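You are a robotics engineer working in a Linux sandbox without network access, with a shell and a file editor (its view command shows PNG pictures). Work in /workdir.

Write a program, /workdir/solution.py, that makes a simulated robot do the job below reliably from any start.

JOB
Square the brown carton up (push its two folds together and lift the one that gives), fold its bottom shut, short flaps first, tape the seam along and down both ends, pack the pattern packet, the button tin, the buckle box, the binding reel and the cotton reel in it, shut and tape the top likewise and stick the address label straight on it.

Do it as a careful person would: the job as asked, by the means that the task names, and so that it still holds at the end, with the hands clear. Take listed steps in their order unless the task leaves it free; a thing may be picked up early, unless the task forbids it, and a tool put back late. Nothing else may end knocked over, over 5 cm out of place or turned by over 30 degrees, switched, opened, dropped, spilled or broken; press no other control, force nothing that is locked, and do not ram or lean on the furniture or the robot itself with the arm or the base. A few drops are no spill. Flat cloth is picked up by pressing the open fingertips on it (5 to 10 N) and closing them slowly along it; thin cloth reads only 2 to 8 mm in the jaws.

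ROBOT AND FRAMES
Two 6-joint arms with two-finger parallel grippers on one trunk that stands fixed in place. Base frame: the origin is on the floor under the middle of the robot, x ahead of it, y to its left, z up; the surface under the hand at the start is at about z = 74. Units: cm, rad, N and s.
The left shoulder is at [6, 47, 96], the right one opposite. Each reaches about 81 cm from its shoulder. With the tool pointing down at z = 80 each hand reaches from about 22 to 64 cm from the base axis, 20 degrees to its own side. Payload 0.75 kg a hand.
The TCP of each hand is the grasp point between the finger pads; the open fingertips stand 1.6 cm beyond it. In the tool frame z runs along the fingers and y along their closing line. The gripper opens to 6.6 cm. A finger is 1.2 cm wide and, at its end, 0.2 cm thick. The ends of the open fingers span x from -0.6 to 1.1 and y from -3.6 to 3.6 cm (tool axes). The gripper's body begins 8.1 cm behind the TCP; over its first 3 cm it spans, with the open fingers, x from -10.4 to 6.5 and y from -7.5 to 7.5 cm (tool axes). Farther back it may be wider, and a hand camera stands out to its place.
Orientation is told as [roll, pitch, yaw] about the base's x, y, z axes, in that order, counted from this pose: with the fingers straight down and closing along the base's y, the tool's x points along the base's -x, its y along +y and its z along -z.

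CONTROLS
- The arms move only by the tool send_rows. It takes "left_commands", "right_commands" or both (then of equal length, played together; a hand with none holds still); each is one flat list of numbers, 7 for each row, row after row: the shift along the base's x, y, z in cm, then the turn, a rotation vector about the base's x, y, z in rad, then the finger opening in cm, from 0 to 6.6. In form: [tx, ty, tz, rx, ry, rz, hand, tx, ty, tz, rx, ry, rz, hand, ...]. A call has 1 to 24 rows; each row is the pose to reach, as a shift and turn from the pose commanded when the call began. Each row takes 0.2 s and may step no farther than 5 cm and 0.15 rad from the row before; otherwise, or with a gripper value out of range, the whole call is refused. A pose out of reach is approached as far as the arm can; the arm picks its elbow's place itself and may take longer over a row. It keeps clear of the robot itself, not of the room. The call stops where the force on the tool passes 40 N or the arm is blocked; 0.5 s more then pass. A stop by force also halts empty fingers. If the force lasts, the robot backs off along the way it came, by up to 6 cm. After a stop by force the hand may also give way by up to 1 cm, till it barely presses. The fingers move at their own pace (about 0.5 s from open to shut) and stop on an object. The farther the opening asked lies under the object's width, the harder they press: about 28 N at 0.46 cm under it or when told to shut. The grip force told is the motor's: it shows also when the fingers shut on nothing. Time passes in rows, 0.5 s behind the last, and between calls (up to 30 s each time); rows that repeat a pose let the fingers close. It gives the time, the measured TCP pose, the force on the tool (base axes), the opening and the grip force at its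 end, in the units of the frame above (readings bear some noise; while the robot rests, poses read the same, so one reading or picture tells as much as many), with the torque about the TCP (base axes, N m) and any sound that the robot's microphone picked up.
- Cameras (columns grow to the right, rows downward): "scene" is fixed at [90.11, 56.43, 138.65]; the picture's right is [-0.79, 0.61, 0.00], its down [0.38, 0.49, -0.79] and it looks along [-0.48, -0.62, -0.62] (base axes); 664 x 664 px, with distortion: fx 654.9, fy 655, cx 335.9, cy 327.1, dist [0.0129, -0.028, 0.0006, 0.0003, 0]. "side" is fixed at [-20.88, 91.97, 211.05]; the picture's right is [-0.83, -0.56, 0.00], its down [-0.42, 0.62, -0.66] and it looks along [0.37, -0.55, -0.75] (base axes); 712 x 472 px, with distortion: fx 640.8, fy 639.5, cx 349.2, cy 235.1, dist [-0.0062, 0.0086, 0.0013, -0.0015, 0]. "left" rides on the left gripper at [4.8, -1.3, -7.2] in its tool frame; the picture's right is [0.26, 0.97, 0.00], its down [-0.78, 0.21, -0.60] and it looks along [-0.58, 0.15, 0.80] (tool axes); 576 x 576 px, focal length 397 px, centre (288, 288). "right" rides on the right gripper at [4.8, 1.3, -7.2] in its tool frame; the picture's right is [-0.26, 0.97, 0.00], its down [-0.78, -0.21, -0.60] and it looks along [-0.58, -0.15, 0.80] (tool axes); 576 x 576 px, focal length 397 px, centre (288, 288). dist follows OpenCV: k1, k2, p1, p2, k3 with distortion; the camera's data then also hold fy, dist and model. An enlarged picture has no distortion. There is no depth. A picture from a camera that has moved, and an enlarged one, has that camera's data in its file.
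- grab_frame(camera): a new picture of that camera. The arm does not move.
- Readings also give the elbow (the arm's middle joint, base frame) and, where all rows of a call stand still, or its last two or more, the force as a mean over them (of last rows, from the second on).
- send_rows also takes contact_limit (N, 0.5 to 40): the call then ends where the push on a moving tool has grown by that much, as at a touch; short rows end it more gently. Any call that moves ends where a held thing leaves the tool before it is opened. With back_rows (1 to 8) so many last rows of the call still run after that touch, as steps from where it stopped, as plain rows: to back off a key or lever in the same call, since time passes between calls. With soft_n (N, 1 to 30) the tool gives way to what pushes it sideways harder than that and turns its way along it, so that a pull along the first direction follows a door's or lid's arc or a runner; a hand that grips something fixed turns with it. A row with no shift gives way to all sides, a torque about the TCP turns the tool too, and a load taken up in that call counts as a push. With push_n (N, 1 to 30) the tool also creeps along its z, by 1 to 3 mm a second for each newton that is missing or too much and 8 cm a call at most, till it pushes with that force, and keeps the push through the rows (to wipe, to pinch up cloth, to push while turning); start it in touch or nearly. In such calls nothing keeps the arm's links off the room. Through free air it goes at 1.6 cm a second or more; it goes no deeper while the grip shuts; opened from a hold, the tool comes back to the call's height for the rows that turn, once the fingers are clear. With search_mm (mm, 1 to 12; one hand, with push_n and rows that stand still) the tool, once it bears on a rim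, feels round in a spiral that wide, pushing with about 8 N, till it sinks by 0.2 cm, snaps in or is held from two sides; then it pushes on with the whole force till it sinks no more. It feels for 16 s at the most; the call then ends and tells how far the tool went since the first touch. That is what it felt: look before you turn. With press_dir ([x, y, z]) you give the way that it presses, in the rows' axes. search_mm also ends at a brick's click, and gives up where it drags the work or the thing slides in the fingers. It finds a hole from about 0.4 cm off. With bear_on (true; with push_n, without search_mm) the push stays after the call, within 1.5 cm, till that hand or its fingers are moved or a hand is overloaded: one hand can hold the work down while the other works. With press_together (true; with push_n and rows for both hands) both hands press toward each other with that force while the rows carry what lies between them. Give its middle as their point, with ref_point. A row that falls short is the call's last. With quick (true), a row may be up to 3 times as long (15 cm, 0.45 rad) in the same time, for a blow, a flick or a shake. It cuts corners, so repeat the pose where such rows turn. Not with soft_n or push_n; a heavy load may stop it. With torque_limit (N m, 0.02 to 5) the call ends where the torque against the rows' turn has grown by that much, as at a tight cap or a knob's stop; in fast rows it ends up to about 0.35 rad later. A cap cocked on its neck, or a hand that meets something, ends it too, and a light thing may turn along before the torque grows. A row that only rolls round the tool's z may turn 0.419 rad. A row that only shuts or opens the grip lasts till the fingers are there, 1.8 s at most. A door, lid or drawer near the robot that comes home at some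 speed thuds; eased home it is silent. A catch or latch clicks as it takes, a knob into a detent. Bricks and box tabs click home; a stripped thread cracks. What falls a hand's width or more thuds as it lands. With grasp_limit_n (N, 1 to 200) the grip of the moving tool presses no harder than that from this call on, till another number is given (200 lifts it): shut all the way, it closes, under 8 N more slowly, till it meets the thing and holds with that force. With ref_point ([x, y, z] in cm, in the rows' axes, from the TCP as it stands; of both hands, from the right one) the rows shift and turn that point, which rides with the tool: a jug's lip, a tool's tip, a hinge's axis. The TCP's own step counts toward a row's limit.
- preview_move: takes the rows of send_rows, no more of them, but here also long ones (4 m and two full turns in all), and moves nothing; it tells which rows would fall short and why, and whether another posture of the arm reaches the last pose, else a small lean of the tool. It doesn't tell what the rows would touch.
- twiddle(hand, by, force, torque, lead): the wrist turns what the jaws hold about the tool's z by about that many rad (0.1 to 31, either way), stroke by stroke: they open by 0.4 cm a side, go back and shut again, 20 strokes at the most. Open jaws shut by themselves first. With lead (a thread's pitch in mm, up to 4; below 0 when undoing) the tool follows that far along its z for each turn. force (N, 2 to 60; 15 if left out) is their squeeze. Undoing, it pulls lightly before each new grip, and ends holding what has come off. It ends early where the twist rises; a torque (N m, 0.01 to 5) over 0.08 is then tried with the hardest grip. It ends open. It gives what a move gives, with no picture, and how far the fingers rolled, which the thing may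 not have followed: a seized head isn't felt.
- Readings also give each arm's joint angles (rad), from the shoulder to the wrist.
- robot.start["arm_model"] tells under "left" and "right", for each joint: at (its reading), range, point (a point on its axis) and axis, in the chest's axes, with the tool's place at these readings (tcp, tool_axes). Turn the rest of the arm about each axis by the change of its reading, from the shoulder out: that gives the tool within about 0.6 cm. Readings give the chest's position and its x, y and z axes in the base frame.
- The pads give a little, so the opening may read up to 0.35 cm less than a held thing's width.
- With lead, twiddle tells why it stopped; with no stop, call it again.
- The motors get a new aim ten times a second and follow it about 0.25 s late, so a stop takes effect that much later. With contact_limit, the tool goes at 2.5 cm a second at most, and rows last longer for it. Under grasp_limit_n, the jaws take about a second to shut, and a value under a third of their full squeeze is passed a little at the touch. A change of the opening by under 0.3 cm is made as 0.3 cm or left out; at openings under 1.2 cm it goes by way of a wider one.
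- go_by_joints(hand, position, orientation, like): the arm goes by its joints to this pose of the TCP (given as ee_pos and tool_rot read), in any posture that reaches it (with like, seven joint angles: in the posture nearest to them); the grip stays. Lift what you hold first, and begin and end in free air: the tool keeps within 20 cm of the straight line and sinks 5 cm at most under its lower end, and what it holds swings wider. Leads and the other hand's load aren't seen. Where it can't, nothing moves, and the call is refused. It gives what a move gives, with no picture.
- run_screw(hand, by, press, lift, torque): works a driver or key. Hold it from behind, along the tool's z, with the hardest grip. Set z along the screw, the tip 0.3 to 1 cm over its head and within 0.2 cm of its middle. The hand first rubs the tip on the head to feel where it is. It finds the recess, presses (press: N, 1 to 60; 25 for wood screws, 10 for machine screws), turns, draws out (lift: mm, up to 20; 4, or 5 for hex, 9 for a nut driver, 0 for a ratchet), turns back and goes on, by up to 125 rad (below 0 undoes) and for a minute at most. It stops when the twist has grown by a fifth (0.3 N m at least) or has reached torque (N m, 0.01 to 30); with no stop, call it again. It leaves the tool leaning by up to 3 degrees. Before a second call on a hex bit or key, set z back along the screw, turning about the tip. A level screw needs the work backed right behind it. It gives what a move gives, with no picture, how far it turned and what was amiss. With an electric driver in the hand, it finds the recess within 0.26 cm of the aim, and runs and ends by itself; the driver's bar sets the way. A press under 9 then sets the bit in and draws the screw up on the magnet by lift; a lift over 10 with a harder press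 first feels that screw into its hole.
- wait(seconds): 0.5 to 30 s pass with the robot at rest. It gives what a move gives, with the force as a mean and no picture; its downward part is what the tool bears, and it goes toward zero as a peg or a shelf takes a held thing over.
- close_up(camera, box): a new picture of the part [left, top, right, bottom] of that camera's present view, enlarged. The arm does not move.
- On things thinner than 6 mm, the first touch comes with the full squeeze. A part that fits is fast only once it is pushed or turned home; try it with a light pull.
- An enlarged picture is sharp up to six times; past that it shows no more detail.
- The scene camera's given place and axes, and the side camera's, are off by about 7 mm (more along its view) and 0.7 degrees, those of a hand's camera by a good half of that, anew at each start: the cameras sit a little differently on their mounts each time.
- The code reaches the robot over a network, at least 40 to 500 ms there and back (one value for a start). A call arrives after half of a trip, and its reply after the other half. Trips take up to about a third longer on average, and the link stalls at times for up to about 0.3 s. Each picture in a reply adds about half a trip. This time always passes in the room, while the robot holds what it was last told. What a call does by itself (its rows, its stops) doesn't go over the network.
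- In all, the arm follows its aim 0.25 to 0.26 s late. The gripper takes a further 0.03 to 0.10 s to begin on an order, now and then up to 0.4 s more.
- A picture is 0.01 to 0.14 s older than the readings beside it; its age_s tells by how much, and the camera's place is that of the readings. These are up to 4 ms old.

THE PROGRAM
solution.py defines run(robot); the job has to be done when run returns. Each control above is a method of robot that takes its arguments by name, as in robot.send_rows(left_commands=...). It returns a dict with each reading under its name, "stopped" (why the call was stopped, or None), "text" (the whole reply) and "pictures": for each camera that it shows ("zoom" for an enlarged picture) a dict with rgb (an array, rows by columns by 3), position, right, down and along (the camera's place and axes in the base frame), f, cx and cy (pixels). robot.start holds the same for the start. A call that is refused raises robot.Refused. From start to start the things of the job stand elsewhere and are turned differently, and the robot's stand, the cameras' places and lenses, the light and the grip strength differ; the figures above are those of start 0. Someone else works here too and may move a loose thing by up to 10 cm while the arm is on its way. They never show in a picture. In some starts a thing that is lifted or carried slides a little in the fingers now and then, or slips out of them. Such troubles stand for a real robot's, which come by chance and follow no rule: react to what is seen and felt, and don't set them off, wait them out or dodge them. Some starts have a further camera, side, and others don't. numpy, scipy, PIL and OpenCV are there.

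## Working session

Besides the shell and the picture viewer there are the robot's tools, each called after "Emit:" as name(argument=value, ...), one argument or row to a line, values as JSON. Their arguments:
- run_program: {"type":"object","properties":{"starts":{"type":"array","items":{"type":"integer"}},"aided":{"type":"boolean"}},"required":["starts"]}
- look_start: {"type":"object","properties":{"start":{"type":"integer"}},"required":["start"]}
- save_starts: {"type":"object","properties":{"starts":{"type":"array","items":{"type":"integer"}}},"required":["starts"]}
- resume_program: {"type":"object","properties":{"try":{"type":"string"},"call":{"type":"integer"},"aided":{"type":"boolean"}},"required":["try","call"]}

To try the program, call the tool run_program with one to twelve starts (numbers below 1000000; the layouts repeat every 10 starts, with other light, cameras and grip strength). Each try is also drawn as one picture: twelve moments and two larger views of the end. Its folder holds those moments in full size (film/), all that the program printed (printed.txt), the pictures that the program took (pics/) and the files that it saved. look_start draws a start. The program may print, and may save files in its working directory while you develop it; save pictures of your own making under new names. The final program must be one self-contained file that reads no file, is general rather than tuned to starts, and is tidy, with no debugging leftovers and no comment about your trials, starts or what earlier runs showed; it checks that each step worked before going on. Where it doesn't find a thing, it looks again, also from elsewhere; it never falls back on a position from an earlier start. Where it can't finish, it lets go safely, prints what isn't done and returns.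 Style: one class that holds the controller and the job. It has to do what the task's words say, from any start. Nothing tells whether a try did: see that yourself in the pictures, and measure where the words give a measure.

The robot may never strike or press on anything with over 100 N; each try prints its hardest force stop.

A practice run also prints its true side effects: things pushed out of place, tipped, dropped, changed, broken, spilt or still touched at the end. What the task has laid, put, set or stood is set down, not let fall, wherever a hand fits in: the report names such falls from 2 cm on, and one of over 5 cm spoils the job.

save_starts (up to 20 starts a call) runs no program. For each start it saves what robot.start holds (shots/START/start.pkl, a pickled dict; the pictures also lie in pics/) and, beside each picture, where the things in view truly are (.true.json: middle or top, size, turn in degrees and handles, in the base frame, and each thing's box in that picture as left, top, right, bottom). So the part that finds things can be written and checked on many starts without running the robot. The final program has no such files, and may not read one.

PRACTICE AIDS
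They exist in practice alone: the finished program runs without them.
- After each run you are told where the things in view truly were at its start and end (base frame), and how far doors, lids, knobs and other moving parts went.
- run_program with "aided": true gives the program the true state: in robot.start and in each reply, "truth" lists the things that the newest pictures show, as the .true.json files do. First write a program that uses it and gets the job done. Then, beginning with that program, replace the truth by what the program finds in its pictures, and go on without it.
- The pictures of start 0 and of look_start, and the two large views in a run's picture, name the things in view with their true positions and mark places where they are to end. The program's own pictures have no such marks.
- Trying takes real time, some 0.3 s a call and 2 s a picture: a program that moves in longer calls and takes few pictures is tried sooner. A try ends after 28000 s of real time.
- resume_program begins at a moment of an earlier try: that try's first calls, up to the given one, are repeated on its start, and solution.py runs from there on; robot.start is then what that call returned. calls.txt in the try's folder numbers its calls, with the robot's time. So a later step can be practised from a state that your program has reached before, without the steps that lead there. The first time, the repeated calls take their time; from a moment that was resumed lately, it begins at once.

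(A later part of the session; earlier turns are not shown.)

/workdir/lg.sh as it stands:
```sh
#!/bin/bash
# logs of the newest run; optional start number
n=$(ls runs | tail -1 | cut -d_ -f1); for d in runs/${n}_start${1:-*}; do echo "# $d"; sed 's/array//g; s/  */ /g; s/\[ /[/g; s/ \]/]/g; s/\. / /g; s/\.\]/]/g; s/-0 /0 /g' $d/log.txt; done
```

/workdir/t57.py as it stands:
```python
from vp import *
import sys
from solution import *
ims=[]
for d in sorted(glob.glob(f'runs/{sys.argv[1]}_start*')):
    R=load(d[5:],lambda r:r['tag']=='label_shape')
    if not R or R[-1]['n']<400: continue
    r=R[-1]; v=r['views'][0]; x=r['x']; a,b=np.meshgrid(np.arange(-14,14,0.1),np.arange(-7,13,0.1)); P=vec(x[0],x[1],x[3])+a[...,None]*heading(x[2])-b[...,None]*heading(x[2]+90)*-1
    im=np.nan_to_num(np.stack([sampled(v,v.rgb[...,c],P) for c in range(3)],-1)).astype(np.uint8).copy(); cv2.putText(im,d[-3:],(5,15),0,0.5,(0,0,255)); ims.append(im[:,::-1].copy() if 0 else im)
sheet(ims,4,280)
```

Emit:
run_program(
  starts=[193,210,220,202,203,204,205,206,207,208,209,211],
  aided=true,
)

```text
start 193: the program ran to its end; ended at 907 s after 590 calls; force stops 0; side effects: none; picture: runs/075_start193/film.png
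truly, at the start (base frame, cm): brown carton middle [43.0, 3.5, 74.2], turned -90.0 degrees; pattern packet middle [67.8, 29.9, 75.9], turned -129.0 degrees; brown carton inside top [38.5, 3.5, 81.8], turned -90.0 degrees; button tin middle [64.1, 39.5, 76.1], turned -133.0 degrees; buckle box middle [58.0, 32.9, 76.0], turned -141.0 degrees; binding reel middle [57.8, 45.4, 76.0], turned -133.0 degrees; cotton reel middle [51.7, 38.8, 77.4], turned -133.0 degrees; address label middle [47.5, -45.8, 82.4], turned -90.0 degrees; brown carton front bottom flap middle [34.1, 3.5, 74.2], turned to 0.0 degrees (shut 90.0, open 0.0); brown carton left bottom flap middle [34.5, 7.0, 74.8], turned to 0.0 degrees (shut 90.0, open 0.0); brown carton back bottom flap middle [34.1, -11.5, 75.1], turned to 0.0 degrees (shut 90.0, open 0.0); brown carton left wall middle [43.0, 7.0, 74.8], turned to 2.0 degrees (shut 90.0, open 0.0); brown carton back wall middle [43.0, -11.5, 75.1], turned to 178.0 degrees (shut 90.0, open 0.0); brown carton front top flap middle [51.9, 3.5, 74.2], turned to 0.0 degrees (shut 90.0, open 0.0); brown carton left top flap middle [51.5, 7.0, 74.8], turned to 0.0 degrees (shut 90.0, open 0.0); brown carton back top flap middle [51.9, -11.5, 75.1], turned to 0.0 degrees (shut 90.0, open 0.0)
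truly, at the end (base frame, cm): brown carton middle [43.6, 0.8, 79.2], turned -29.0 degrees; pattern packet middle [38.0, -4.9, 75.7], turned 153.0 degrees; brown carton inside top [39.8, -5.9, 74.8], turned -29.0 degrees; button tin middle [41.2, -6.9, 77.9], turned -114.0 degrees; buckle box middle [35.4, -3.9, 77.8], turned -28.0 degrees; binding reel middle [40.8, -6.7, 80.2], turned -147.0 degrees; cotton reel middle [45.6, -9.3, 77.2], turned -73.0 degrees; address label middle [38.3, -9.0, 84.5], turned -120.0 degrees; label feeder middle [50.2, -45.8, 78.6], turned -90.0 degrees; packing tool board middle [45.1, -39.0, 74.4], turned -90.0 degrees; red tape gun middle [45.3, -33.0, 77.8], turned 12.0 degrees
truly, parts that move: brown carton front bottom flap turns from 90 (shut) to 0 (open) degrees: 0 at the start, -1.5 to 90.3 on the way, 90 at the end; brown carton left bottom flap turns from 90 (shut) to 0 (open) degrees: 0 at the start, 0 to 127.1 on the way, 89.7 at the end; brown carton back bottom flap turns from 90 (shut) to 0 (open) degrees: 0 at the start, -6.8 to 90.3 on the way, 90 at the end; brown carton left wall turns from 90 (shut) to 0 (open) degrees: 2 at the start, 2 to 135 on the way, 88.8 at the end; brown carton back wall turns from 90 (shut) to 0 (open) degrees: 178 at the start, 45 to 178 on the way, 91.2 at the end; brown carton front top flap turns from 90 (shut) to 0 (open) degrees: 0 at the start, -38.3 to 90.3 on the way, 90.3 at the end; brown carton left top flap turns from 90 (shut) to 0 (open) degrees: 0 at the start, 0 to 128.6 on the way, 89.9 at the end; brown carton back top flap turns from 90 (shut) to 0 (open) degrees: 0 at the start, -39.6 to 90.4 on the way, 90.2 at the end

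start 210: the program ran to its end; ended at 863 s after 613 calls; force stops 0; side effects: none; picture: runs/075_start210/film.png
truly, at the start (base frame, cm): brown carton middle [40.7, -2.8, 74.2], turned -97.0 degrees; pattern packet middle [46.2, 17.1, 75.9], turned -180.0 degrees; brown carton inside top [36.2, -2.3, 81.8], turned -97.0 degrees; button tin middle [51.3, 26.0, 76.1], turned 176.0 degrees; buckle box middle [42.3, 26.6, 76.0], turned 168.0 degrees; binding reel middle [51.9, 34.6, 76.0], turned 176.0 degrees; cotton reel middle [42.9, 35.2, 77.4], turned 176.0 degrees; address label middle [48.9, -53.2, 82.4], turned -94.0 degrees; brown carton back bottom flap middle [30.1, -16.7, 75.1], turned to 0.0 degrees (shut 90.0, open 0.0); brown carton back wall middle [39.0, -17.7, 75.1], turned to 178.0 degrees (shut 90.0, open 0.0); brown carton front bottom flap middle [31.8, -1.8, 74.2], turned to 0.0 degrees (shut 90.0, open 0.0); brown carton left bottom flap middle [32.6, 1.6, 74.8], turned to 0.0 degrees (shut 90.0, open 0.0); goods board middle [46.9, 27.9, 74.4], turned 176.0 degrees; brown carton left wall middle [41.1, 0.6, 74.8], turned to 2.0 degrees (shut 90.0, open 0.0); brown carton back top flap middle [47.8, -18.7, 75.1], turned to 0.0 degrees (shut 90.0, open 0.0); brown carton front top flap middle [49.5, -3.9, 74.2], turned to 0.0 degrees (shut 90.0, open 0.0)
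truly, at the end (base frame, cm): brown carton middle [43.7, 0.4, 79.2], turned -30.0 degrees; pattern packet middle [38.1, -5.2, 75.7], turned 150.0 degrees; brown carton inside top [39.8, -6.2, 74.8], turned -30.0 degrees; button tin middle [41.0, -7.4, 77.9], turned -69.0 degrees; buckle box middle [35.5, -4.2, 77.8], turned 150.0 degrees; binding reel middle [40.7, -7.2, 80.2], turned -169.0 degrees; cotton reel middle [45.8, -10.1, 77.2], turned -82.0 degrees; address label middle [38.1, -8.9, 84.5], turned -120.0 degrees; label feeder middle [51.6, -53.4, 78.6], turned -94.0 degrees; red tape gun middle [47.8, -40.7, 77.8], turned 1.0 degrees; packing tool board middle [47.0, -46.2, 74.4], turned -94.0 degrees; goods board middle [46.9, 27.9, 74.4], turned 176.0 degrees
truly, parts that move: brown carton back bottom flap turns from 90 (shut) to 0 (open) degrees: 0 at the start, -5.7 to 90.3 on the way, 90 at the end; brown carton back wall turns from 90 (shut) to 0 (open) degrees: 178 at the start, 45 to 178 on the way, 91.2 at the end; brown carton front bottom flap turns from 90 (shut) to 0 (open) degrees: 0 at the start, -5.3 to 90.3 on the way, 90 at the end; brown carton left bottom flap turns from 90 (shut) to 0 (open) degrees: 0 at the start, 0 to 126.1 on the way, 89.7 at the end; brown carton left wall turns from 90 (shut) to 0 (open) degrees: 2 at the start, 2 to 135 on the way, 88.8 at the end; brown carton back top flap turns from 90 (shut) to 0 (open) degrees: 0 at the start, -37.6 to 90.4 on the way, 90.2 at the end; brown carton front top flap turns from 90 (shut) to 0 (open) degrees: 0 at the start, -39.6 to 90.3 on the way, 90.2 at the end; brown carton left top flap turns from 90 (shut) to 0 (open) degrees: 0 at the start, 0 to 126.4 on the way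, 89.9 at the end

start 220: the program ran to its end; ended at 988 s after 579 calls; force stops 0; side effects: none; picture: runs/075_start220/film.png
truly, at the start (base frame, cm): brown carton middle [40.7, -2.8, 74.2], turned -97.0 degrees; pattern packet middle [46.2, 17.1, 75.9], turned -180.0 degrees; brown carton inside top [36.2, -2.3, 81.8], turned -97.0 degrees; button tin middle [51.3, 26.0, 76.1], turned 176.0 degrees; buckle box middle [42.3, 26.6, 76.0], turned 168.0 degrees; binding reel middle [51.9, 34.6, 76.0], turned 176.0 degrees; cotton reel middle [42.9, 35.2, 77.4], turned 176.0 degrees; address label middle [48.9, -53.2, 82.4], turned -94.0 degrees; brown carton back bottom flap middle [30.1, -16.7, 75.1], turned to 0.0 degrees (shut 90.0, open 0.0); brown carton back wall middle [39.0, -17.7, 75.1], turned to 178.0 degrees (shut 90.0, open 0.0); brown carton front bottom flap middle [31.8, -1.8, 74.2], turned to 0.0 degrees (shut 90.0, open 0.0); brown carton left bottom flap middle [32.6, 1.6, 74.8], turned to 0.0 degrees (shut 90.0, open 0.0); brown carton left wall middle [41.1, 0.6, 74.8], turned to 2.0 degrees (shut 90.0, open 0.0); brown carton back top flap middle [47.8, -18.7, 75.1], turned to 0.0 degrees (shut 90.0, open 0.0); brown carton front top flap middle [49.5, -3.9, 74.2], turned to 0.0 degrees (shut 90.0, open 0.0); brown carton left top flap middle [49.5, -0.3, 74.8], turned to 0.0 degrees (shut 90.0, open 0.0)
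truly, at the end (base frame, cm): brown carton middle [43.1, 0.4, 79.2], turned -29.0 degrees; pattern packet middle [37.1, -5.4, 75.7], turned -30.0 degrees; brown carton inside top [39.3, -6.3, 74.8], turned -29.0 degrees; button tin middle [40.6, -7.7, 77.9], turned -137.0 degrees; binding reel middle [40.5, -7.4, 80.2], turned -142.0 degrees; cotton reel middle [45.6, -10.1, 77.2], turned -80.0 degrees; address label middle [37.5, -8.7, 84.5], turned -119.0 degrees; label feeder middle [51.5, -53.4, 78.6], turned -94.0 degrees; red tape gun middle [47.0, -41.7, 77.8], turned 0.0 degrees; packing tool board middle [47.0, -46.2, 74.4], turned -94.0 degrees; goods board middle [46.9, 27.9, 74.4], turned 176.0 degrees
truly, parts that move: brown carton back bottom flap turns from 90 (shut) to 0 (open) degrees: 0 at the start, -6 to 90.3 on the way, 90 at the end; brown carton back wall turns from 90 (shut) to 0 (open) degrees: 178 at the start, 45 to 178 on the way, 91.3 at the end; brown carton front bottom flap turns from 90 (shut) to 0 (open) degrees: 0 at the start, -2.3 to 90.3 on the way, 90 at the end; brown carton left bottom flap turns from 90 (shut) to 0 (open) degrees: 0 at the start, 0 to 127.1 on the way, 89.7 at the end; brown carton left wall turns from 90 (shut) to 0 (open) degrees: 2 at the start, 2 to 135 on the way, 88.7 at the end; brown carton back top flap turns from 90 (shut) to 0 (open) degrees: 0 at the start, -47.2 to 90.4 on the way, 90.3 at the end; brown carton front top flap turns from 90 (shut) to 0 (open) degrees: 0 at the start, -39.6 to 90.3 on the way, 90.3 at the end; brown carton left top flap turns from 90 (shut) to 0 (open) degrees: 0 at the start, 0 to 128.2 on the way, 90 at the end

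start 202: the program ran to its end; ended at 832 s after 563 calls; force stops 0; side effects: none; picture: runs/075_start202/film.png
truly, at the start (base frame, cm): brown carton middle [33.8, 10.2, 74.2], turned -79.0 degrees; pattern packet middle [55.6, 39.4, 75.9], turned -146.0 degrees; brown carton inside top [29.5, 9.4, 81.8], turned -79.0 degrees; button tin middle [54.9, 49.6, 76.1], turned -150.0 degrees; buckle box middle [47.1, 45.0, 76.0], turned -158.0 degrees; binding reel middle [50.5, 57.0, 76.0], turned -150.0 degrees; cotton reel middle [42.7, 52.4, 77.4], turned -150.0 degrees; address label middle [42.4, -40.0, 82.4], turned -95.0 degrees; brown carton front bottom flap middle [25.1, 8.5, 74.2], turned to 0.0 degrees (shut 90.0, open 0.0); brown carton left bottom flap middle [24.8, 12.0, 74.8], turned to 0.0 degrees (shut 90.0, open 0.0); brown carton back bottom flap middle [28.0, -6.2, 75.1], turned to 0.0 degrees (shut 90.0, open 0.0); brown carton left wall middle [33.1, 13.7, 74.8], turned to 2.0 degrees (shut 90.0, open 0.0); brown carton back wall middle [36.7, -4.5, 75.1], turned to 178.0 degrees (shut 90.0, open 0.0); brown carton front top flap middle [42.5, 12.0, 74.2], turned to 0.0 degrees (shut 90.0, open 0.0); brown carton left top flap middle [41.5, 15.3, 74.8], turned to 0.0 degrees (shut 90.0, open 0.0); brown carton back top flap middle [45.4, -2.7, 75.1], turned to 0.0 degrees (shut 90.0, open 0.0)
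truly, at the end (base frame, cm): brown carton middle [43.6, 0.2, 79.2], turned -31.0 degrees; pattern packet middle [37.6, -5.4, 75.7], turned -31.0 degrees; button tin middle [41.1, -7.5, 77.9], turned -150.0 degrees; buckle box middle [35.3, -4.0, 77.8], turned 150.0 degrees; binding reel middle [40.5, -7.2, 80.2], turned -166.0 degrees; cotton reel middle [45.5, -10.2, 77.2], turned -76.0 degrees; address label middle [38.2, -8.9, 84.5], turned -122.0 degrees; label feeder middle [45.0, -40.2, 78.6], turned -95.0 degrees; goods board middle [50.2, 48.7, 74.4], turned -150.0 degrees; packing tool board middle [40.5, -33.0, 74.4], turned -95.0 degrees; red tape gun middle [41.3, -27.1, 77.8], turned 6.0 degrees
truly, parts that move: brown carton front bottom flap turns from 90 (shut) to 0 (open) degrees: 0 at the start, -1.6 to 90.3 on the way, 90 at the end; brown carton left bottom flap turns from 90 (shut) to 0 (open) degrees: 0 at the start, 0 to 127.1 on the way, 89.7 at the end; brown carton back bottom flap turns from 90 (shut) to 0 (open) degrees: 0 at the start, -6.1 to 90.3 on the way, 90 at the end; brown carton left wall turns from 90 (shut) to 0 (open) degrees: 2 at the start, 2 to 135 on the way, 88.8 at the end; brown carton back wall turns from 90 (shut) to 0 (open) degrees: 178 at the start, 45 to 178 on the way, 91.2 at the end; brown carton front top flap turns from 90 (shut) to 0 (open) degrees: 0 at the start, -40.6 to 90.3 on the way, 90.3 at the end; brown carton left top flap turns from 90 (shut) to 0 (open) degrees: 0 at the start, 0 to 128.6 on the way, 89.9 at the end; brown carton back top flap turns from 90 (shut) to 0 (open) degrees: 0 at the start, -42.9 to 90.4 on the way, 90.2 at the end

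start 203: the program ran to its end; ended at 783 s after 559 calls; force stops 0; side effects: none; picture: runs/075_start203/film.png
truly, at the start (base frame, cm): brown carton middle [43.0, 3.5, 74.2], turned -90.0 degrees; pattern packet middle [67.8, 29.9, 75.9], turned -129.0 degrees; brown carton inside top [38.5, 3.5, 81.8], turned -90.0 degrees; button tin middle [64.1, 39.5, 76.1], turned -133.0 degrees; buckle box middle [58.0, 32.9, 76.0], turned -141.0 degrees; binding reel middle [57.9, 45.4, 76.0], turned -133.0 degrees; cotton reel middle [51.7, 38.8, 77.4], turned -133.0 degrees; address label middle [47.5, -45.8, 82.4], turned -90.0 degrees; brown carton back bottom flap middle [34.1, -11.5, 75.1], turned to 0.0 degrees (shut 90.0, open 0.0); brown carton front bottom flap middle [34.1, 3.5, 74.2], turned to 0.0 degrees (shut 90.0, open 0.0); brown carton left bottom flap middle [34.5, 7.0, 74.8], turned to 0.0 degrees (shut 90.0, open 0.0); brown carton back wall middle [43.0, -11.5, 75.1], turned to 178.0 degrees (shut 90.0, open 0.0); brown carton left wall middle [43.0, 7.0, 74.8], turned to 2.0 degrees (shut 90.0, open 0.0); brown carton back top flap middle [51.9, -11.5, 75.1], turned to 0.0 degrees (shut 90.0, open 0.0); brown carton front top flap middle [51.9, 3.5, 74.2], turned to 0.0 degrees (shut 90.0, open 0.0); brown carton left top flap middle [51.5, 7.0, 74.8], turned to 0.0 degrees (shut 90.0, open 0.0)
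truly, at the end (base frame, cm): brown carton middle [43.1, 1.4, 79.2], turned -30.0 degrees; pattern packet middle [37.2, -4.1, 75.7], turned 152.0 degrees; brown carton inside top [39.3, -5.3, 74.8], turned -30.0 degrees; button tin middle [40.6, -6.4, 77.9], turned -117.0 degrees; buckle box middle [35.0, -3.2, 77.8], turned -29.0 degrees; binding reel middle [40.0, -6.0, 80.2], turned -147.0 degrees; cotton reel middle [45.2, -8.9, 77.2], turned -89.0 degrees; address label middle [37.8, -7.9, 84.5], turned -120.0 degrees; label feeder middle [50.1, -45.8, 78.6], turned -90.0 degrees; packing tool board middle [45.0, -39.0, 74.4], turned -90.0 degrees; red tape gun middle [45.1, -33.1, 77.8], turned 11.0 degrees
truly, parts that move: brown carton back bottom flap turns from 90 (shut) to 0 (open) degrees: 0 at the start, -6.7 to 90.3 on the way, 90 at the end; brown carton front bottom flap turns from 90 (shut) to 0 (open) degrees: 0 at the start, -1.9 to 90.3 on the way, 90 at the end; brown carton left bottom flap turns from 90 (shut) to 0 (open) degrees: 0 at the start, 0 to 127.3 on the way, 89.7 at the end; brown carton back wall turns from 90 (shut) to 0 (open) degrees: 178 at the start, 45 to 178 on the way, 91.2 at the end; brown carton left wall turns from 90 (shut) to 0 (open) degrees: 2 at the start, 2 to 135 on the way, 88.8 at the end; brown carton back top flap turns from 90 (shut) to 0 (open) degrees: 0 at the start, -39.1 to 90.4 on the way, 90.2 at the end; brown carton front top flap turns from 90 (shut) to 0 (open) degrees: 0 at the start, -38.4 to 90.3 on the way, 90.2 at the end; brown carton left top flap turns from 90 (shut) to 0 (open) degrees: 0 at the start, 0 to 128.7 on the way, 89.9 at the end

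start 204: the program ran to its end; ended at 869 s after 602 calls; force stops 0; side effects: none; picture: runs/075_start204/film.png
truly, at the start (base frame, cm): brown carton middle [42.8, 3.5, 74.2], turned -68.0 degrees; pattern packet middle [40.3, 42.8, 75.9], turned 75.0 degrees; brown carton inside top [38.7, 1.8, 81.8], turned -68.0 degrees; button tin middle [47.6, 35.6, 76.1], turned 71.0 degrees; buckle box middle [50.5, 44.1, 76.0], turned 63.0 degrees; binding reel middle [55.7, 32.8, 76.0], turned 71.0 degrees; cotton reel middle [58.6, 41.3, 77.4], turned 71.0 degrees; address label middle [48.9, -46.9, 82.4], turned -93.0 degrees; brown carton left bottom flap middle [33.6, 3.6, 74.8], turned to 0.0 degrees (shut 90.0, open 0.0); brown carton front bottom flap middle [34.6, 0.2, 74.2], turned to 0.0 degrees (shut 90.0, open 0.0); brown carton left wall middle [41.5, 6.7, 74.8], turned to 2.0 degrees (shut 90.0, open 0.0); brown carton back bottom flap middle [40.1, -13.7, 75.1], turned to 0.0 degrees (shut 90.0, open 0.0); brown carton back wall middle [48.4, -10.5, 75.1], turned to 178.0 degrees (shut 90.0, open 0.0); goods board middle [50.5, 39.3, 74.4], turned 71.0 degrees; brown carton right bottom flap middle [41.7, -16.9, 74.4], turned to -0.0 degrees (shut 90.0, open 0.0); brown carton left top flap middle [49.4, 9.9, 74.8], turned to 0.0 degrees (shut 90.0, open 0.0)
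truly, at the end (base frame, cm): brown carton middle [44.4, 0.2, 79.2], turned -28.0 degrees; pattern packet middle [38.6, -5.5, 75.7], turned 152.0 degrees; button tin middle [42.2, -7.5, 77.9], turned 89.0 degrees; buckle box middle [36.2, -4.2, 77.8], turned 153.0 degrees; binding reel middle [41.3, -7.0, 80.2], turned -3.0 degrees; cotton reel middle [46.7, -9.9, 77.2], turned 101.0 degrees; address label middle [39.8, -9.4, 84.5], turned -118.0 degrees; label feeder middle [51.5, -47.0, 78.6], turned -93.0 degrees; packing tool board middle [46.7, -40.0, 74.4], turned -93.0 degrees; red tape gun middle [46.5, -34.5, 77.8], turned 9.0 degrees; goods board middle [50.5, 39.3, 74.4], turned 71.0 degrees
truly, parts that move: brown carton left bottom flap turns from 90 (shut) to 0 (open) degrees: 0 at the start, 0 to 127 on the way, 89.7 at the end; brown carton front bottom flap turns from 90 (shut) to 0 (open) degrees: 0 at the start, -1.7 to 90.3 on the way, 90 at the end; brown carton left wall turns from 90 (shut) to 0 (open) degrees: 2 at the start, 2 to 135 on the way, 88.9 at the end; brown carton back bottom flap turns from 90 (shut) to 0 (open) degrees: 0 at the start, -5.9 to 90.3 on the way, 90 at the end; brown carton back wall turns from 90 (shut) to 0 (open) degrees: 178 at the start, 45 to 178 on the way, 91.1 at the end; brown carton right bottom flap turns from 90 (shut) to 0 (open) degrees: -0 at the start, -0 to 127.7 on the way, 89.7 at the end; brown carton left top flap turns from 90 (shut) to 0 (open) degrees: 0 at the start, 0 to 128.3 on the way, 89.9 at the end; brown carton front top flap turns from 90 (shut) to 0 (open) degrees: 0 at the start, -39.6 to 90.3 on the way, 90.2 at the end

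start 205: the program ran to its end; ended at 819 s after 573 calls; force stops 0; side effects: none; picture: runs/075_start205/film.png
truly, at the start (base frame, cm): brown carton middle [37.2, 15.5, 74.2], turned -90.0 degrees; pattern packet middle [43.7, 44.4, 75.9], turned 98.0 degrees; brown carton inside top [32.7, 15.5, 81.8], turned -90.0 degrees; button tin middle [53.2, 40.4, 76.1], turned 94.0 degrees; buckle box middle [52.6, 49.4, 76.0], turned 86.0 degrees; binding reel middle [61.7, 41.0, 76.0], turned 94.0 degrees; cotton reel middle [61.2, 50.0, 77.4], turned 94.0 degrees; address label middle [51.3, -39.7, 82.4], turned -91.0 degrees; brown carton back bottom flap middle [28.2, 0.5, 75.1], turned to 0.0 degrees (shut 90.0, open 0.0); brown carton back wall middle [37.1, 0.5, 75.1], turned to 178.0 degrees (shut 90.0, open 0.0); brown carton front bottom flap middle [28.3, 15.5, 74.2], turned to 0.0 degrees (shut 90.0, open 0.0); brown carton left bottom flap middle [28.7, 19.0, 74.8], turned to 0.0 degrees (shut 90.0, open 0.0); brown carton back top flap middle [46.0, 0.4, 75.1], turned to 0.0 degrees (shut 90.0, open 0.0); brown carton left wall middle [37.2, 19.0, 74.8], turned to 2.0 degrees (shut 90.0, open 0.0); goods board middle [54.5, 45.0, 74.4], turned 94.0 degrees; brown carton front top flap middle [46.1, 15.4, 74.2], turned to 0.0 degrees (shut 90.0, open 0.0)
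truly, at the end (base frame, cm): brown carton middle [43.8, 0.3, 79.2], turned -30.0 degrees; pattern packet middle [38.2, -5.4, 75.7], turned 151.0 degrees; button tin middle [41.7, -7.4, 77.9], turned 103.0 degrees; buckle box middle [35.5, -4.1, 77.8], turned 150.0 degrees; binding reel middle [41.3, -7.2, 80.2], turned 79.0 degrees; cotton reel middle [46.4, -10.2, 77.2], turned 108.0 degrees; address label middle [38.4, -8.9, 84.5], turned -121.0 degrees; label feeder middle [54.0, -39.7, 78.6], turned -91.0 degrees; goods board middle [54.5, 45.0, 74.4], turned 94.0 degrees; packing tool board middle [49.0, -32.9, 74.4], turned -91.0 degrees; red tape gun middle [50.2, -28.4, 77.8], turned 10.0 degrees
truly, parts that move: brown carton back bottom flap turns from 90 (shut) to 0 (open) degrees: 0 at the start, -5.9 to 90.3 on the way, 90 at the end; brown carton back wall turns from 90 (shut) to 0 (open) degrees: 178 at the start, 45 to 178 on the way, 91.3 at the end; brown carton front bottom flap turns from 90 (shut) to 0 (open) degrees: 0 at the start, -2.4 to 90.3 on the way, 90 at the end; brown carton left bottom flap turns from 90 (shut) to 0 (open) degrees: 0 at the start, 0 to 127.7 on the way, 89.7 at the end; brown carton back top flap turns from 90 (shut) to 0 (open) degrees: 0 at the start, -43.5 to 90.4 on the way, 90.2 at the end; brown carton left wall turns from 90 (shut) to 0 (open) degrees: 2 at the start, 2 to 135 on the way, 88.7 at the end; brown carton front top flap turns from 90 (shut) to 0 (open) degrees: 0 at the start, -41.3 to 90.3 on the way, 90.3 at the end; brown carton left top flap turns from 90 (shut) to 0 (open) degrees: 0 at the start, 0 to 128.6 on the way, 89.9 at the end

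start 206: the program ran to its end; ended at 882 s after 579 calls; force stops 0; side effects: none; picture: runs/075_start206/film.png
truly, at the start (base frame, cm): brown carton middle [45.3, 10.4, 74.2], turned -87.0 degrees; pattern packet middle [59.3, 35.2, 75.9], turned -84.0 degrees; brown carton inside top [40.8, 10.1, 81.8], turned -87.0 degrees; button tin middle [50.0, 39.4, 76.1], turned -88.0 degrees; buckle box middle [50.3, 30.4, 76.0], turned -96.0 degrees; binding reel middle [41.4, 39.1, 76.0], turned -88.0 degrees; cotton reel middle [41.7, 30.1, 77.4], turned -88.0 degrees; address label middle [54.8, -41.4, 82.4], turned -86.0 degrees; brown carton back bottom flap middle [37.2, -5.1, 75.1], turned to 0.0 degrees (shut 90.0, open 0.0); brown carton back wall middle [46.1, -4.6, 75.1], turned to 178.0 degrees (shut 90.0, open 0.0); brown carton front bottom flap middle [36.4, 9.9, 74.2], turned to 0.0 degrees (shut 90.0, open 0.0); brown carton left bottom flap middle [36.6, 13.4, 74.8], turned to 0.0 degrees (shut 90.0, open 0.0); brown carton back top flap middle [55.0, -4.1, 75.1], turned to 0.0 degrees (shut 90.0, open 0.0); brown carton left wall middle [45.1, 13.9, 74.8], turned to 2.0 degrees (shut 90.0, open 0.0); goods board middle [48.5, 34.8, 74.4], turned -88.0 degrees; brown carton front top flap middle [54.2, 10.9, 74.2], turned to 0.0 degrees (shut 90.0, open 0.0)
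truly, at the end (base frame, cm): brown carton middle [43.8, 0.4, 79.2], turned -32.0 degrees; pattern packet middle [37.7, -4.8, 75.7], turned -31.0 degrees; button tin middle [41.3, -6.9, 77.9], turned -73.0 degrees; buckle box middle [35.4, -3.6, 77.8], turned -31.0 degrees; binding reel middle [41.0, -6.8, 80.2], turned -102.0 degrees; cotton reel middle [45.5, -9.7, 77.2], turned 0.0 degrees; address label middle [38.4, -9.2, 84.5], turned -122.0 degrees; goods board middle [48.5, 34.8, 74.4], turned -88.0 degrees; label feeder middle [57.4, -41.2, 78.6], turned -86.0 degrees; packing tool board middle [51.9, -34.7, 74.4], turned -86.0 degrees
truly, parts that move: brown carton back bottom flap turns from 90 (shut) to 0 (open) degrees: 0 at the start, -6.1 to 90.3 on the way, 90 at the end; brown carton back wall turns from 90 (shut) to 0 (open) degrees: 178 at the start, 45 to 178 on the way, 91.1 at the end; brown carton front bottom flap turns from 90 (shut) to 0 (open) degrees: 0 at the start, -1.3 to 90.3 on the way, 90 at the end; brown carton left bottom flap turns from 90 (shut) to 0 (open) degrees: 0 at the start, 0 to 127.2 on the way, 89.7 at the end; brown carton back top flap turns from 90 (shut) to 0 (open) degrees: 0 at the start, -39.6 to 90.4 on the way, 90.3 at the end; brown carton left wall turns from 90 (shut) to 0 (open) degrees: 2 at the start, 2 to 135 on the way, 88.9 at the end; brown carton front top flap turns from 90 (shut) to 0 (open) degrees: 0 at the start, -38.5 to 90.3 on the way, 90.3 at the end; brown carton left top flap turns from 90 (shut) to 0 (open) degrees: 0 at the start, 0 to 128.9 on the way, 90 at the end

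start 207: the program ran to its end; ended at 1048 s after 560 calls; force stops 0; side effects: none; picture: runs/075_start207/film.png
truly, at the start (base frame, cm): brown carton middle [39.0, 0.1, 74.2], turned -99.0 degrees; pattern packet middle [54.8, 49.2, 75.9], turned -7.0 degrees; brown carton inside top [34.6, 0.8, 81.8], turned -99.0 degrees; button tin middle [48.7, 41.0, 76.1], turned -11.0 degrees; buckle box middle [57.6, 39.4, 76.0], turned -19.0 degrees; binding reel middle [47.2, 32.6, 76.0], turned -11.0 degrees; cotton reel middle [56.0, 30.9, 77.4], turned -11.0 degrees; address label middle [46.8, -48.1, 82.4], turned -90.0 degrees; brown carton front bottom flap middle [30.2, 1.5, 74.2], turned to 0.0 degrees (shut 90.0, open 0.0); brown carton left wall middle [39.5, 3.6, 74.8], turned to 2.0 degrees (shut 90.0, open 0.0); brown carton back wall middle [36.7, -14.7, 75.1], turned to 178.0 degrees (shut 90.0, open 0.0); brown carton left bottom flap middle [31.1, 4.9, 74.8], turned to 0.0 degrees (shut 90.0, open 0.0); brown carton back bottom flap middle [27.9, -13.3, 75.1], turned to 0.0 degrees (shut 90.0, open 0.0); brown carton front top flap middle [47.7, -1.2, 74.2], turned to 0.0 degrees (shut 90.0, open 0.0); brown carton left top flap middle [47.9, 2.3, 74.8], turned to 0.0 degrees (shut 90.0, open 0.0); brown carton back top flap middle [45.5, -16.0, 75.1], turned to 0.0 degrees (shut 90.0, open 0.0)
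truly, at the end (base frame, cm): brown carton middle [43.8, -0.3, 79.2], turned -28.0 degrees; pattern packet middle [38.3, -6.1, 75.7], turned -28.0 degrees; brown carton inside top [40.1, -7.1, 74.8], turned -28.0 degrees; button tin middle [41.4, -7.8, 77.9], turned 6.0 degrees; buckle box middle [35.4, -4.8, 77.8], turned 152.0 degrees; cotton reel middle [46.4, -10.6, 77.2], turned 4.0 degrees; address label middle [38.3, -9.8, 84.5], turned -118.0 degrees; label feeder middle [49.4, -48.2, 78.6], turned -90.0 degrees; packing tool board middle [44.4, -41.3, 74.4], turned -90.0 degrees; red tape gun middle [44.8, -35.6, 77.8], turned 7.0 degrees; goods board middle [52.9, 38.6, 74.4], turned -11.0 degrees
truly, parts that move: brown carton front bottom flap turns from 90 (shut) to 0 (open) degrees: 0 at the start, -2.1 to 90.3 on the way, 90 at the end; brown carton left wall turns from 90 (shut) to 0 (open) degrees: 2 at the start, 2 to 135 on the way, 88.9 at the end; brown carton back wall turns from 90 (shut) to 0 (open) degrees: 178 at the start, 45 to 178 on the way, 91.1 at the end; brown carton left bottom flap turns from 90 (shut) to 0 (open) degrees: 0 at the start, 0 to 127.1 on the way, 89.7 at the end; brown carton back bottom flap turns from 90 (shut) to 0 (open) degrees: 0 at the start, -6 to 90.3 on the way, 90 at the end; brown carton front top flap turns from 90 (shut) to 0 (open) degrees: 0 at the start, -39.3 to 90.3 on the way, 90.2 at the end; brown carton left top flap turns from 90 (shut) to 0 (open) degrees: 0 at the start, 0 to 128.6 on the way, 89.9 at the end; brown carton back top flap turns from 90 (shut) to 0 (open) degrees: 0 at the start, -42.9 to 90.4 on the way, 90.2 at the end

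start 208: the program ran to its end; ended at 777 s after 563 calls; force stops 1, the hardest at 44 N; side effects: none; picture: runs/075_start208/film.png
truly, at the start (base frame, cm): brown carton middle [38.6, 11.7, 74.2], turned -83.0 degrees; pattern packet middle [55.4, 38.2, 75.9], turned -105.0 degrees; brown carton inside top [34.1, 11.1, 81.8], turned -83.0 degrees; button tin middle [48.2, 45.4, 76.1], turned -109.0 degrees; buckle box middle [45.3, 36.9, 76.0], turned -117.0 degrees; binding reel middle [40.0, 48.2, 76.0], turned -109.0 degrees; cotton reel middle [37.1, 39.7, 77.4], turned -109.0 degrees; address label middle [47.0, -39.5, 82.4], turned -89.0 degrees; brown carton back bottom flap middle [31.6, -4.3, 75.1], turned to 0.0 degrees (shut 90.0, open 0.0); brown carton front bottom flap middle [29.7, 10.6, 74.2], turned to 0.0 degrees (shut 90.0, open 0.0); brown carton left bottom flap middle [29.7, 14.1, 74.8], turned to 0.0 degrees (shut 90.0, open 0.0); brown carton right bottom flap middle [32.4, -7.7, 74.4], turned to -0.0 degrees (shut 90.0, open 0.0); brown carton back wall middle [40.4, -3.2, 75.1], turned to 178.0 degrees (shut 90.0, open 0.0); brown carton left wall middle [38.1, 15.1, 74.8], turned to 2.0 degrees (shut 90.0, open 0.0); brown carton back top flap middle [49.2, -2.1, 75.1], turned to 0.0 degrees (shut 90.0, open 0.0); goods board middle [45.2, 41.7, 74.4], turned -109.0 degrees
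truly, at the end (base frame, cm): brown carton middle [43.5, 0.5, 79.2], turned -30.0 degrees; pattern packet middle [37.7, -5.1, 75.7], turned -29.0 degrees; brown carton inside top [39.7, -6.2, 74.8], turned -30.0 degrees; button tin middle [41.1, -7.2, 77.9], turned -108.0 degrees; buckle box middle [35.5, -4.0, 77.8], turned -29.0 degrees; binding reel middle [40.9, -7.2, 80.2], turned -93.0 degrees; cotton reel middle [45.5, -9.6, 77.2], turned -5.0 degrees; address label middle [38.1, -9.2, 84.5], turned -120.0 degrees; label feeder middle [49.6, -39.4, 78.6], turned -89.0 degrees; goods board middle [45.2, 41.7, 74.4], turned -109.0 degrees; packing tool board middle [44.4, -32.7, 74.4], turned -89.0 degrees; red tape gun middle [44.7, -26.3, 77.8], turned 12.0 degrees
truly, parts that move: brown carton back bottom flap turns from 90 (shut) to 0 (open) degrees: 0 at the start, -6.3 to 90.3 on the way, 90 at the end; brown carton front bottom flap turns from 90 (shut) to 0 (open) degrees: 0 at the start, -1.1 to 90.3 on the way, 90 at the end; brown carton left bottom flap turns from 90 (shut) to 0 (open) degrees: 0 at the start, 0 to 127.2 on the way, 89.7 at the end; brown carton right bottom flap turns from 90 (shut) to 0 (open) degrees: -0 at the start, -0 to 127.1 on the way, 89.7 at the end; brown carton back wall turns from 90 (shut) to 0 (open) degrees: 178 at the start, 45 to 178 on the way, 91.1 at the end; brown carton left wall turns from 90 (shut) to 0 (open) degrees: 2 at the start, 2 to 135 on the way, 88.9 at the end; brown carton back top flap turns from 90 (shut) to 0 (open) degrees: 0 at the start, -39.6 to 90.4 on the way, 90.2 at the end; brown carton left top flap turns from 90 (shut) to 0 (open) degrees: 0 at the start, 0 to 128.2 on the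 way, 89.9 at the end

start 209: the program ran to its end; ended at 837 s after 555 calls; force stops 0; side effects: none; picture: runs/075_start209/film.png
truly, at the start (base frame, cm): brown carton middle [39.8, -5.5, 74.2], turned -107.0 degrees; pattern packet middle [45.8, 26.0, 75.9], turned 138.0 degrees; brown carton inside top [35.5, -4.3, 81.8], turned -107.0 degrees; button tin middle [55.5, 29.1, 76.1], turned 134.0 degrees; buckle box middle [49.3, 35.6, 76.0], turned 126.0 degrees; binding reel middle [61.7, 35.1, 76.0], turned 134.0 degrees; cotton reel middle [55.5, 41.6, 77.4], turned 134.0 degrees; address label middle [46.0, -55.2, 82.4], turned -91.0 degrees; brown carton back wall middle [35.5, -19.9, 75.1], turned to 178.0 degrees (shut 90.0, open 0.0); brown carton back bottom flap middle [27.0, -17.3, 75.1], turned to 0.0 degrees (shut 90.0, open 0.0); brown carton front bottom flap middle [31.3, -3.0, 74.2], turned to 0.0 degrees (shut 90.0, open 0.0); brown carton left bottom flap middle [32.7, 0.3, 74.8], turned to 0.0 degrees (shut 90.0, open 0.0); brown carton left wall middle [40.8, -2.2, 74.8], turned to 2.0 degrees (shut 90.0, open 0.0); brown carton back top flap middle [44.0, -22.4, 75.1], turned to 0.0 degrees (shut 90.0, open 0.0); brown carton front top flap middle [48.3, -8.1, 74.2], turned to 0.0 degrees (shut 90.0, open 0.0); brown carton left top flap middle [48.9, -4.6, 74.8], turned to 0.0 degrees (shut 90.0, open 0.0)
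truly, at the end (base frame, cm): brown carton middle [43.9, 0.3, 79.2], turned -29.0 degrees; pattern packet middle [38.1, -5.2, 75.7], turned 151.0 degrees; brown carton inside top [40.2, -6.4, 74.8], turned -29.0 degrees; button tin middle [41.6, -7.3, 77.9], turned 164.0 degrees; buckle box middle [35.9, -4.0, 77.8], turned 151.0 degrees; binding reel middle [40.8, -6.9, 80.2], turned 149.0 degrees; cotton reel middle [46.1, -9.8, 77.2], turned 179.0 degrees; address label middle [38.9, -9.3, 84.5], turned -119.0 degrees; label feeder middle [48.6, -55.3, 78.6], turned -91.0 degrees; red tape gun middle [43.6, -41.8, 77.8], turned 12.0 degrees; packing tool board middle [43.6, -48.4, 74.4], turned -91.0 degrees; goods board middle [53.6, 33.5, 74.4], turned 134.0 degrees
truly, parts that move: brown carton back wall turns from 90 (shut) to 0 (open) degrees: 178 at the start, 45 to 178 on the way, 91.2 at the end; brown carton back bottom flap turns from 90 (shut) to 0 (open) degrees: 0 at the start, -6.7 to 90.3 on the way, 90 at the end; brown carton front bottom flap turns from 90 (shut) to 0 (open) degrees: 0 at the start, -1.4 to 90.3 on the way, 90 at the end; brown carton left bottom flap turns from 90 (shut) to 0 (open) degrees: 0 at the start, 0 to 127.5 on the way, 89.7 at the end; brown carton left wall turns from 90 (shut) to 0 (open) degrees: 2 at the start, 2 to 135 on the way, 88.8 at the end; brown carton back top flap turns from 90 (shut) to 0 (open) degrees: 0 at the start, -43.5 to 90.4 on the way, 90.2 at the end; brown carton front top flap turns from 90 (shut) to 0 (open) degrees: 0 at the start, -39.8 to 90.3 on the way, 90.2 at the end; brown carton left top flap turns from 90 (shut) to 0 (open) degrees: 0 at the start, 0 to 128.7 on the way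, 89.9 at the end

start 211: the program ran to its end; ended at 1053 s after 559 calls; force stops 0; side effects: none; picture: runs/075_start211/film.png
truly, at the start (base frame, cm): brown carton middle [44.7, -0.1, 74.2], turned -100.0 degrees; pattern packet middle [43.7, 30.0, 75.9], turned 135.0 degrees; brown carton inside top [40.3, 0.7, 81.8], turned -100.0 degrees; button tin middle [53.6, 32.7, 76.1], turned 131.0 degrees; buckle box middle [47.7, 39.5, 76.0], turned 123.0 degrees; binding reel middle [60.1, 38.3, 76.0], turned 131.0 degrees; cotton reel middle [54.2, 45.1, 77.4], turned 131.0 degrees; address label middle [51.3, -50.7, 82.4], turned -91.0 degrees; goods board middle [51.9, 37.1, 74.4], turned 131.0 degrees; brown carton back bottom flap middle [33.3, -13.3, 75.1], turned to 0.0 degrees (shut 90.0, open 0.0); brown carton front bottom flap middle [35.9, 1.4, 74.2], turned to 0.0 degrees (shut 90.0, open 0.0); brown carton left bottom flap middle [36.9, 4.8, 74.8], turned to 0.0 degrees (shut 90.0, open 0.0); brown carton back wall middle [42.1, -14.9, 75.1], turned to 178.0 degrees (shut 90.0, open 0.0); brown carton left wall middle [45.3, 3.4, 74.8], turned to 2.0 degrees (shut 90.0, open 0.0); brown carton back top flap middle [50.8, -16.4, 75.1], turned to 0.0 degrees (shut 90.0, open 0.0); brown carton front top flap middle [53.4, -1.6, 74.2], turned to 0.0 degrees (shut 90.0, open 0.0)
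truly, at the end (base frame, cm): brown carton middle [44.0, 1.0, 79.2], turned -31.0 degrees; pattern packet middle [37.9, -4.4, 75.7], turned 150.0 degrees; brown carton inside top [40.1, -5.6, 74.8], turned -31.0 degrees; button tin middle [41.1, -6.6, 77.9], turned 146.0 degrees; buckle box middle [35.7, -3.4, 77.8], turned 150.0 degrees; binding reel middle [40.7, -6.3, 80.2], turned -169.0 degrees; cotton reel middle [45.8, -9.1, 77.2], turned 174.0 degrees; address label middle [38.7, -8.2, 84.5], turned -120.0 degrees; label feeder middle [53.9, -50.8, 78.6], turned -91.0 degrees; packing tool board middle [48.9, -43.9, 74.4], turned -91.0 degrees; red tape gun middle [49.8, -38.7, 77.8], turned 3.0 degrees; goods board middle [51.9, 37.1, 74.4], turned 131.0 degrees
truly, parts that move: brown carton back bottom flap turns from 90 (shut) to 0 (open) degrees: 0 at the start, -6.4 to 90.3 on the way, 90 at the end; brown carton front bottom flap turns from 90 (shut) to 0 (open) degrees: 0 at the start, -1.9 to 90.3 on the way, 90 at the end; brown carton left bottom flap turns from 90 (shut) to 0 (open) degrees: 0 at the start, 0 to 127.2 on the way, 89.7 at the end; brown carton back wall turns from 90 (shut) to 0 (open) degrees: 178 at the start, 45 to 178 on the way, 91.3 at the end; brown carton left wall turns from 90 (shut) to 0 (open) degrees: 2 at the start, 2 to 135 on the way, 88.7 at the end; brown carton back top flap turns from 90 (shut) to 0 (open) degrees: 0 at the start, -41.3 to 90.4 on the way, 90.2 at the end; brown carton front top flap turns from 90 (shut) to 0 (open) degrees: 0 at the start, -36.6 to 90.3 on the way, 90.2 at the end; brown carton left top flap turns from 90 (shut) to 0 (open) degrees: 0 at the start, 0 to 128.7 on the way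, 89.9 at the end
```

```bash
cd /workdir && export PYTHONPATH=/workdir:$PYTHONPATH; rm -rf old/src075; cp -r src old/src075; ./lg.sh | grep -E "^# |TROUBLE|!!|tape heard False|== .* end" | grep -v heard:snap | cut -c1-170; python3 t70.py 075 | tail -4; ./lg.sh | grep -E "^#[0-9]+ tape \[" | cut -c1-200; python3 t57.py 075 | tail -14
```

```text
# runs/075_start193
== #590 end t906 real2027
# runs/075_start202
 !! #524 take_label:1647 right hand out of reach, approached as far as the arm can:row 4 (row 4: the arm would meet the robot's body;
== #563 end t831 real1983
# runs/075_start203
== #559 end t783 real1837
# runs/075_start204
 !! #315 put_in:1586 stopped in row 4 (left hand): the held thing left the tool; the commanded pose is now the 
 !! #467 take_gun:1299 stopped in row 7 (right hand): the held thing left the tool; the commanded pose is now the
== #602 end t869 real2015
# runs/075_start205
== #573 end t819 real1909
# runs/075_start206
 !! #355 put_in:1586 stopped in row 9 (left hand): the held thing left the tool; the commanded pose is now the heard:thud
== #579 end t881 real2024
# runs/075_start207
== #560 end t1046 real2244
# runs/075_start208
 !! #59 square_up:973 stopped in row 4 (left hand): the force on the tool passed its limit at 44 N (the readings
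== #563 end t777 real1880
# runs/075_start209
== #555 end t837 real1955
# runs/075_start210
 !! #256 turn_over:1503 left hand out of reach, approached as far as the arm can:row 10 (row 10: the arm would meet the robot's bod
 !! #285 put_in:1586 stopped in row 4 (left hand): the held thing left the tool; the commanded pose is now the 
 !! #321 put_in:1586 stopped in row 4 (left hand): the held thing left the tool; the commanded pose is now the 
== #613 end t862 real2010
# runs/075_start211
== #559 end t1051 real2292
# runs/075_start220
 !! #257 turn_over:1503 left hand out of reach, approached as far as the arm can:row 9 (row 9: the arm would meet the robot's body;
 !! #258 turn_over:1504 left hand out of reach, approached as far as the arm can:row 1 (row 1: the arm would meet the robot's body;
 !! #443 take_gun:1299 stopped in row 6 (right hand): the held thing left the tool; the commanded pose is now the
== #579 end t987 real2202
075 220 true [ 0.3  0.1  0.3 -0.1 -0.1 -0.4 -0.5  0. ] al -0.2 fk [ 0.3 -0.2] steer [-1, 0, 0, 0, -1, 0, 0, 0]
[-0.1 -0.  -0.1 -0.5 -0.1 -0.2 -0.6  0.  -0.1] [0.2 0.3 0.3 0.3 0.3 0.3 0.4 0.4 0.2] 24
align-true 0.04 0.24
steps [ 0.1 -0.1 -0.3  0.4 -0.1 -0.4  0.6] [0.3 0.2 0.3 0.3 0.3 0.3 0.2]
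#253 tape [([3 , 2.7]), ([9.6, 9.8, 9.9, 9.4, 9.5, 8.8, 8.6, 8.7, 8.6, 8.3, 8.2, 8.1, 8 , 8.6, 8.4, 7.7, 8], dtype=float32), ([11.3, 10.9])]
#540 tape [([2.3, 1.7]), ([9.9, 9.5, 9.1, 9.3, 9.2, 9 , 9.2, 9.4, 8.9, 8.8, 8.8, 8.7, 8.9, 8.9, 8.4, 8 , 17.7], dtype=float32), ([8 , 11.5])]
#249 tape [([2 , 1.5]), ([8.6, 8.9, 9 , 8.9, 9.1, 9.1, 9.5, 9.9, 9.6, 9.4, 9.7, 8.9, 9.2, 9 , 8.9, 9.2, 9.2], dtype=float32), ([10.9, 5.8])]
#514 tape [([1.7, 1.7]), ([9.1, 8.8, 9.2, 9.2, 9.5, 9.9, 9.9, 9.9, 10.1, 9.6, 9.9, 9.5, 9.2, 9.3, 9.5, 9.2, 9.2], dtype=float32), ([5.9, 5.4])]
#242 tape [([2.7, 1.8]), ([10 , 10 , 9.9, 10 , 9.8, 9.4, 10.1, 9.2, 9.1, 8.8, 7.4, 8.5, 9 , 8.9, 8.9, 8 , 7.6], dtype=float32), ([11.5, 11.3])]
#511 tape [([1.6, 1.3]), ([10.3, 10 , 9.6, 9.8, 9.5, 9.3, 9.9, 9.3, 9 , 8.8, 7 , 7 , 6.8, 9 , 9.1, 9.3, 9.2], dtype=float32), ([11 , 6.8])]
#248 tape [([3.9, 4.3]), ([8.4, 9.2, 9.5, 8.8, 9 , 9.1, 9 , 8.9, 8.4, 8.6, 8.8, 8.8, 9.1, 9 , 8.5, 8.6, 8.4], dtype=float32), ([9.5, 8.4])]
#553 tape [([4.8, 3.4]), ([9 , 8.7, 9.4, 8.8, 8.8, 8.8, 8.7, 8.7, 8.4, 8.5, 8.1, 8.7, 9 , 8.6, 8.6, 9 , 8.7], dtype=float32), ([8.2, 5.5])]
#241 tape [([2.7, 2.7]), ([8.2, 8.3, 8.2, 8.4, 7.9, 7.5, 7.7, 7 , 6.7, 2.4, 7.6, 8 , 7.7, 7.6, 8.1, 8 , 7.7], dtype=float32), ([12.3, 11.1])]
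#524 tape [([2.2, 2.1]), ([8.2, 7.8, 8.3, 8 , 7.6, 8 , 7.3, 7.4, 7.1, 6.9, 7.2, 8.1, 7.8, 7.9, 7.6, 7.9, 7.9], dtype=float32), ([12 , 11.2])]
#241 tape [([2.2, 2]), ([9.1, 8.9, 9.1, 9.4, 8.9, 9 , 9.1, 8.5, 6 , 6.6, 6.6, 8.4, 8.4, 8.2, 8.1, 8.2, 7.9], dtype=float32), ([10.4, 11.1])]
#528 tape [([2.1, 1.6]), ([8.4, 9.2, 8.9, 9 , 9.1, 9.1, 8.5, 9 , 4.1, 4.8, 4.9, 7.9, 8.1, 8 , 8.2, 7.9, 8.4], dtype=float32), ([8.8, 8.2])]
#244 tape [([3.8, 3.2]), ([8.6, 8.6, 9.2, 9.1, 9.4, 8.9, 8.6, 8.1, 7.8, 4.9, 8 , 7.8, 8 , 8.3, 7.6, 8.1, 8.2], dtype=float32), ([9.8, 9.1])]
#512 tape [([2.7, 2.4]), ([8.7, 8.6, 8.7, 8.6, 8.3, 8.1, 8.1, 7.9, 7.3, 6 , 8.2, 8.4, 8.6, 8.2, 8.2, 8.2, 8.2], dtype=float32), ([8.9, 6.8])]
#248 tape [([1.7, 1.8]), ([9.7, 9.6, 9.7, 9.7, 9.8, 9.7, 9.7, 10.2, 9.3, 9.2, 9.2, 9.6, 9 , 9.4, 9.5, 9.1, 9.3], dtype=float32), ([12.7, 12.3])]
#515 tape [([2 , 1.7]), ([9.6, 9.3, 9.2, 9.8, 9.6, 9.3, 9.3, 9 , 9.1, 9.1, 8.9, 9.3, 8.8, 9.1, 8.9, 8.9, 9.5], dtype=float32), ([10.6, 9.4])]
#241 tape [([2.7, 2.6]), ([9.2, 8.4, 9.1, 8.9, 9.1, 8.9, 8.5, 8.6, 8.9, 8.7, 6.7, 8.5, 8.8, 8.8, 8.4, 8.7, 8.6], dtype=float32), ([5.9, 5])]
#507 tape [([2.1, 1.6]), ([9.3, 9.1, 8.9, 8.8, 9.3, 9.4, 9.1, 8.6, 8.7, 8.8, 6.3, 5.8, 9.1, 8.9, 8.6, 8.9, 9], dtype=float32), ([5.9, 4.6])]
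#241 tape [([2.3, 2.1]), ([9.1, 9.6, 9.3, 9.1, 9.1, 9.3, 9 , 9.3, 8.1, 8.2, 8.5, 7.3, 8.5, 8.8, 7.9, 8.1, 8.6], dtype=float32), ([8.8, 6.9])]
#565 tape [([1.9, 2]), ([9.7, 9.2, 8.9, 9.5, 9.6, 9.1, 9.5, 8.9, 8.5, 7.6, 7.7, 8.1, 8.5, 8.3, 8.3, 8.3, 8.4], dtype=float32), ([6.8, 5.1])]
#247 tape [([2.2, 2.1]), ([9.8, 9.5, 10 , 9.9, 9.5, 9.6, 9.6, 9.1, 8.6, 8.1, 8.6, 9.1, 8.8, 8.6, 8.5, 8 , 7.6], dtype=float32), ([12.6, 12.3])]
#511 tape [([2.4, 2.4]), ([9.8, 9.6, 9.8, 10.1, 10 , 9.3, 9.7, 9.9, 8.4, 8 , 7.8, 8.8, 8.5, 8.4, 8.7, 8.3, 8], dtype=float32), ([12.2, 13.1])]
#242 tape [([2.2, 2.3]), ([9.2, 9.2, 9.5, 9.5, 9.6, 9.6, 9.5, 9.3, 9.2, 8.6, 8.5, 8.8, 9.2, 8.7, 8.4, 8.2, 7.8], dtype=float32), ([9.2, 9])]
#529 tape [([1.5, 1.8]), ([9.4, 9.2, 9.2, 9.4, 9.7, 9.3, 9.1, 8.7, 8.6, 8.1, 8.2, 8.5, 8 , 8.3, 8.2, 8 , 8.3], dtype=float32), ([7.9, 4.9])]
```

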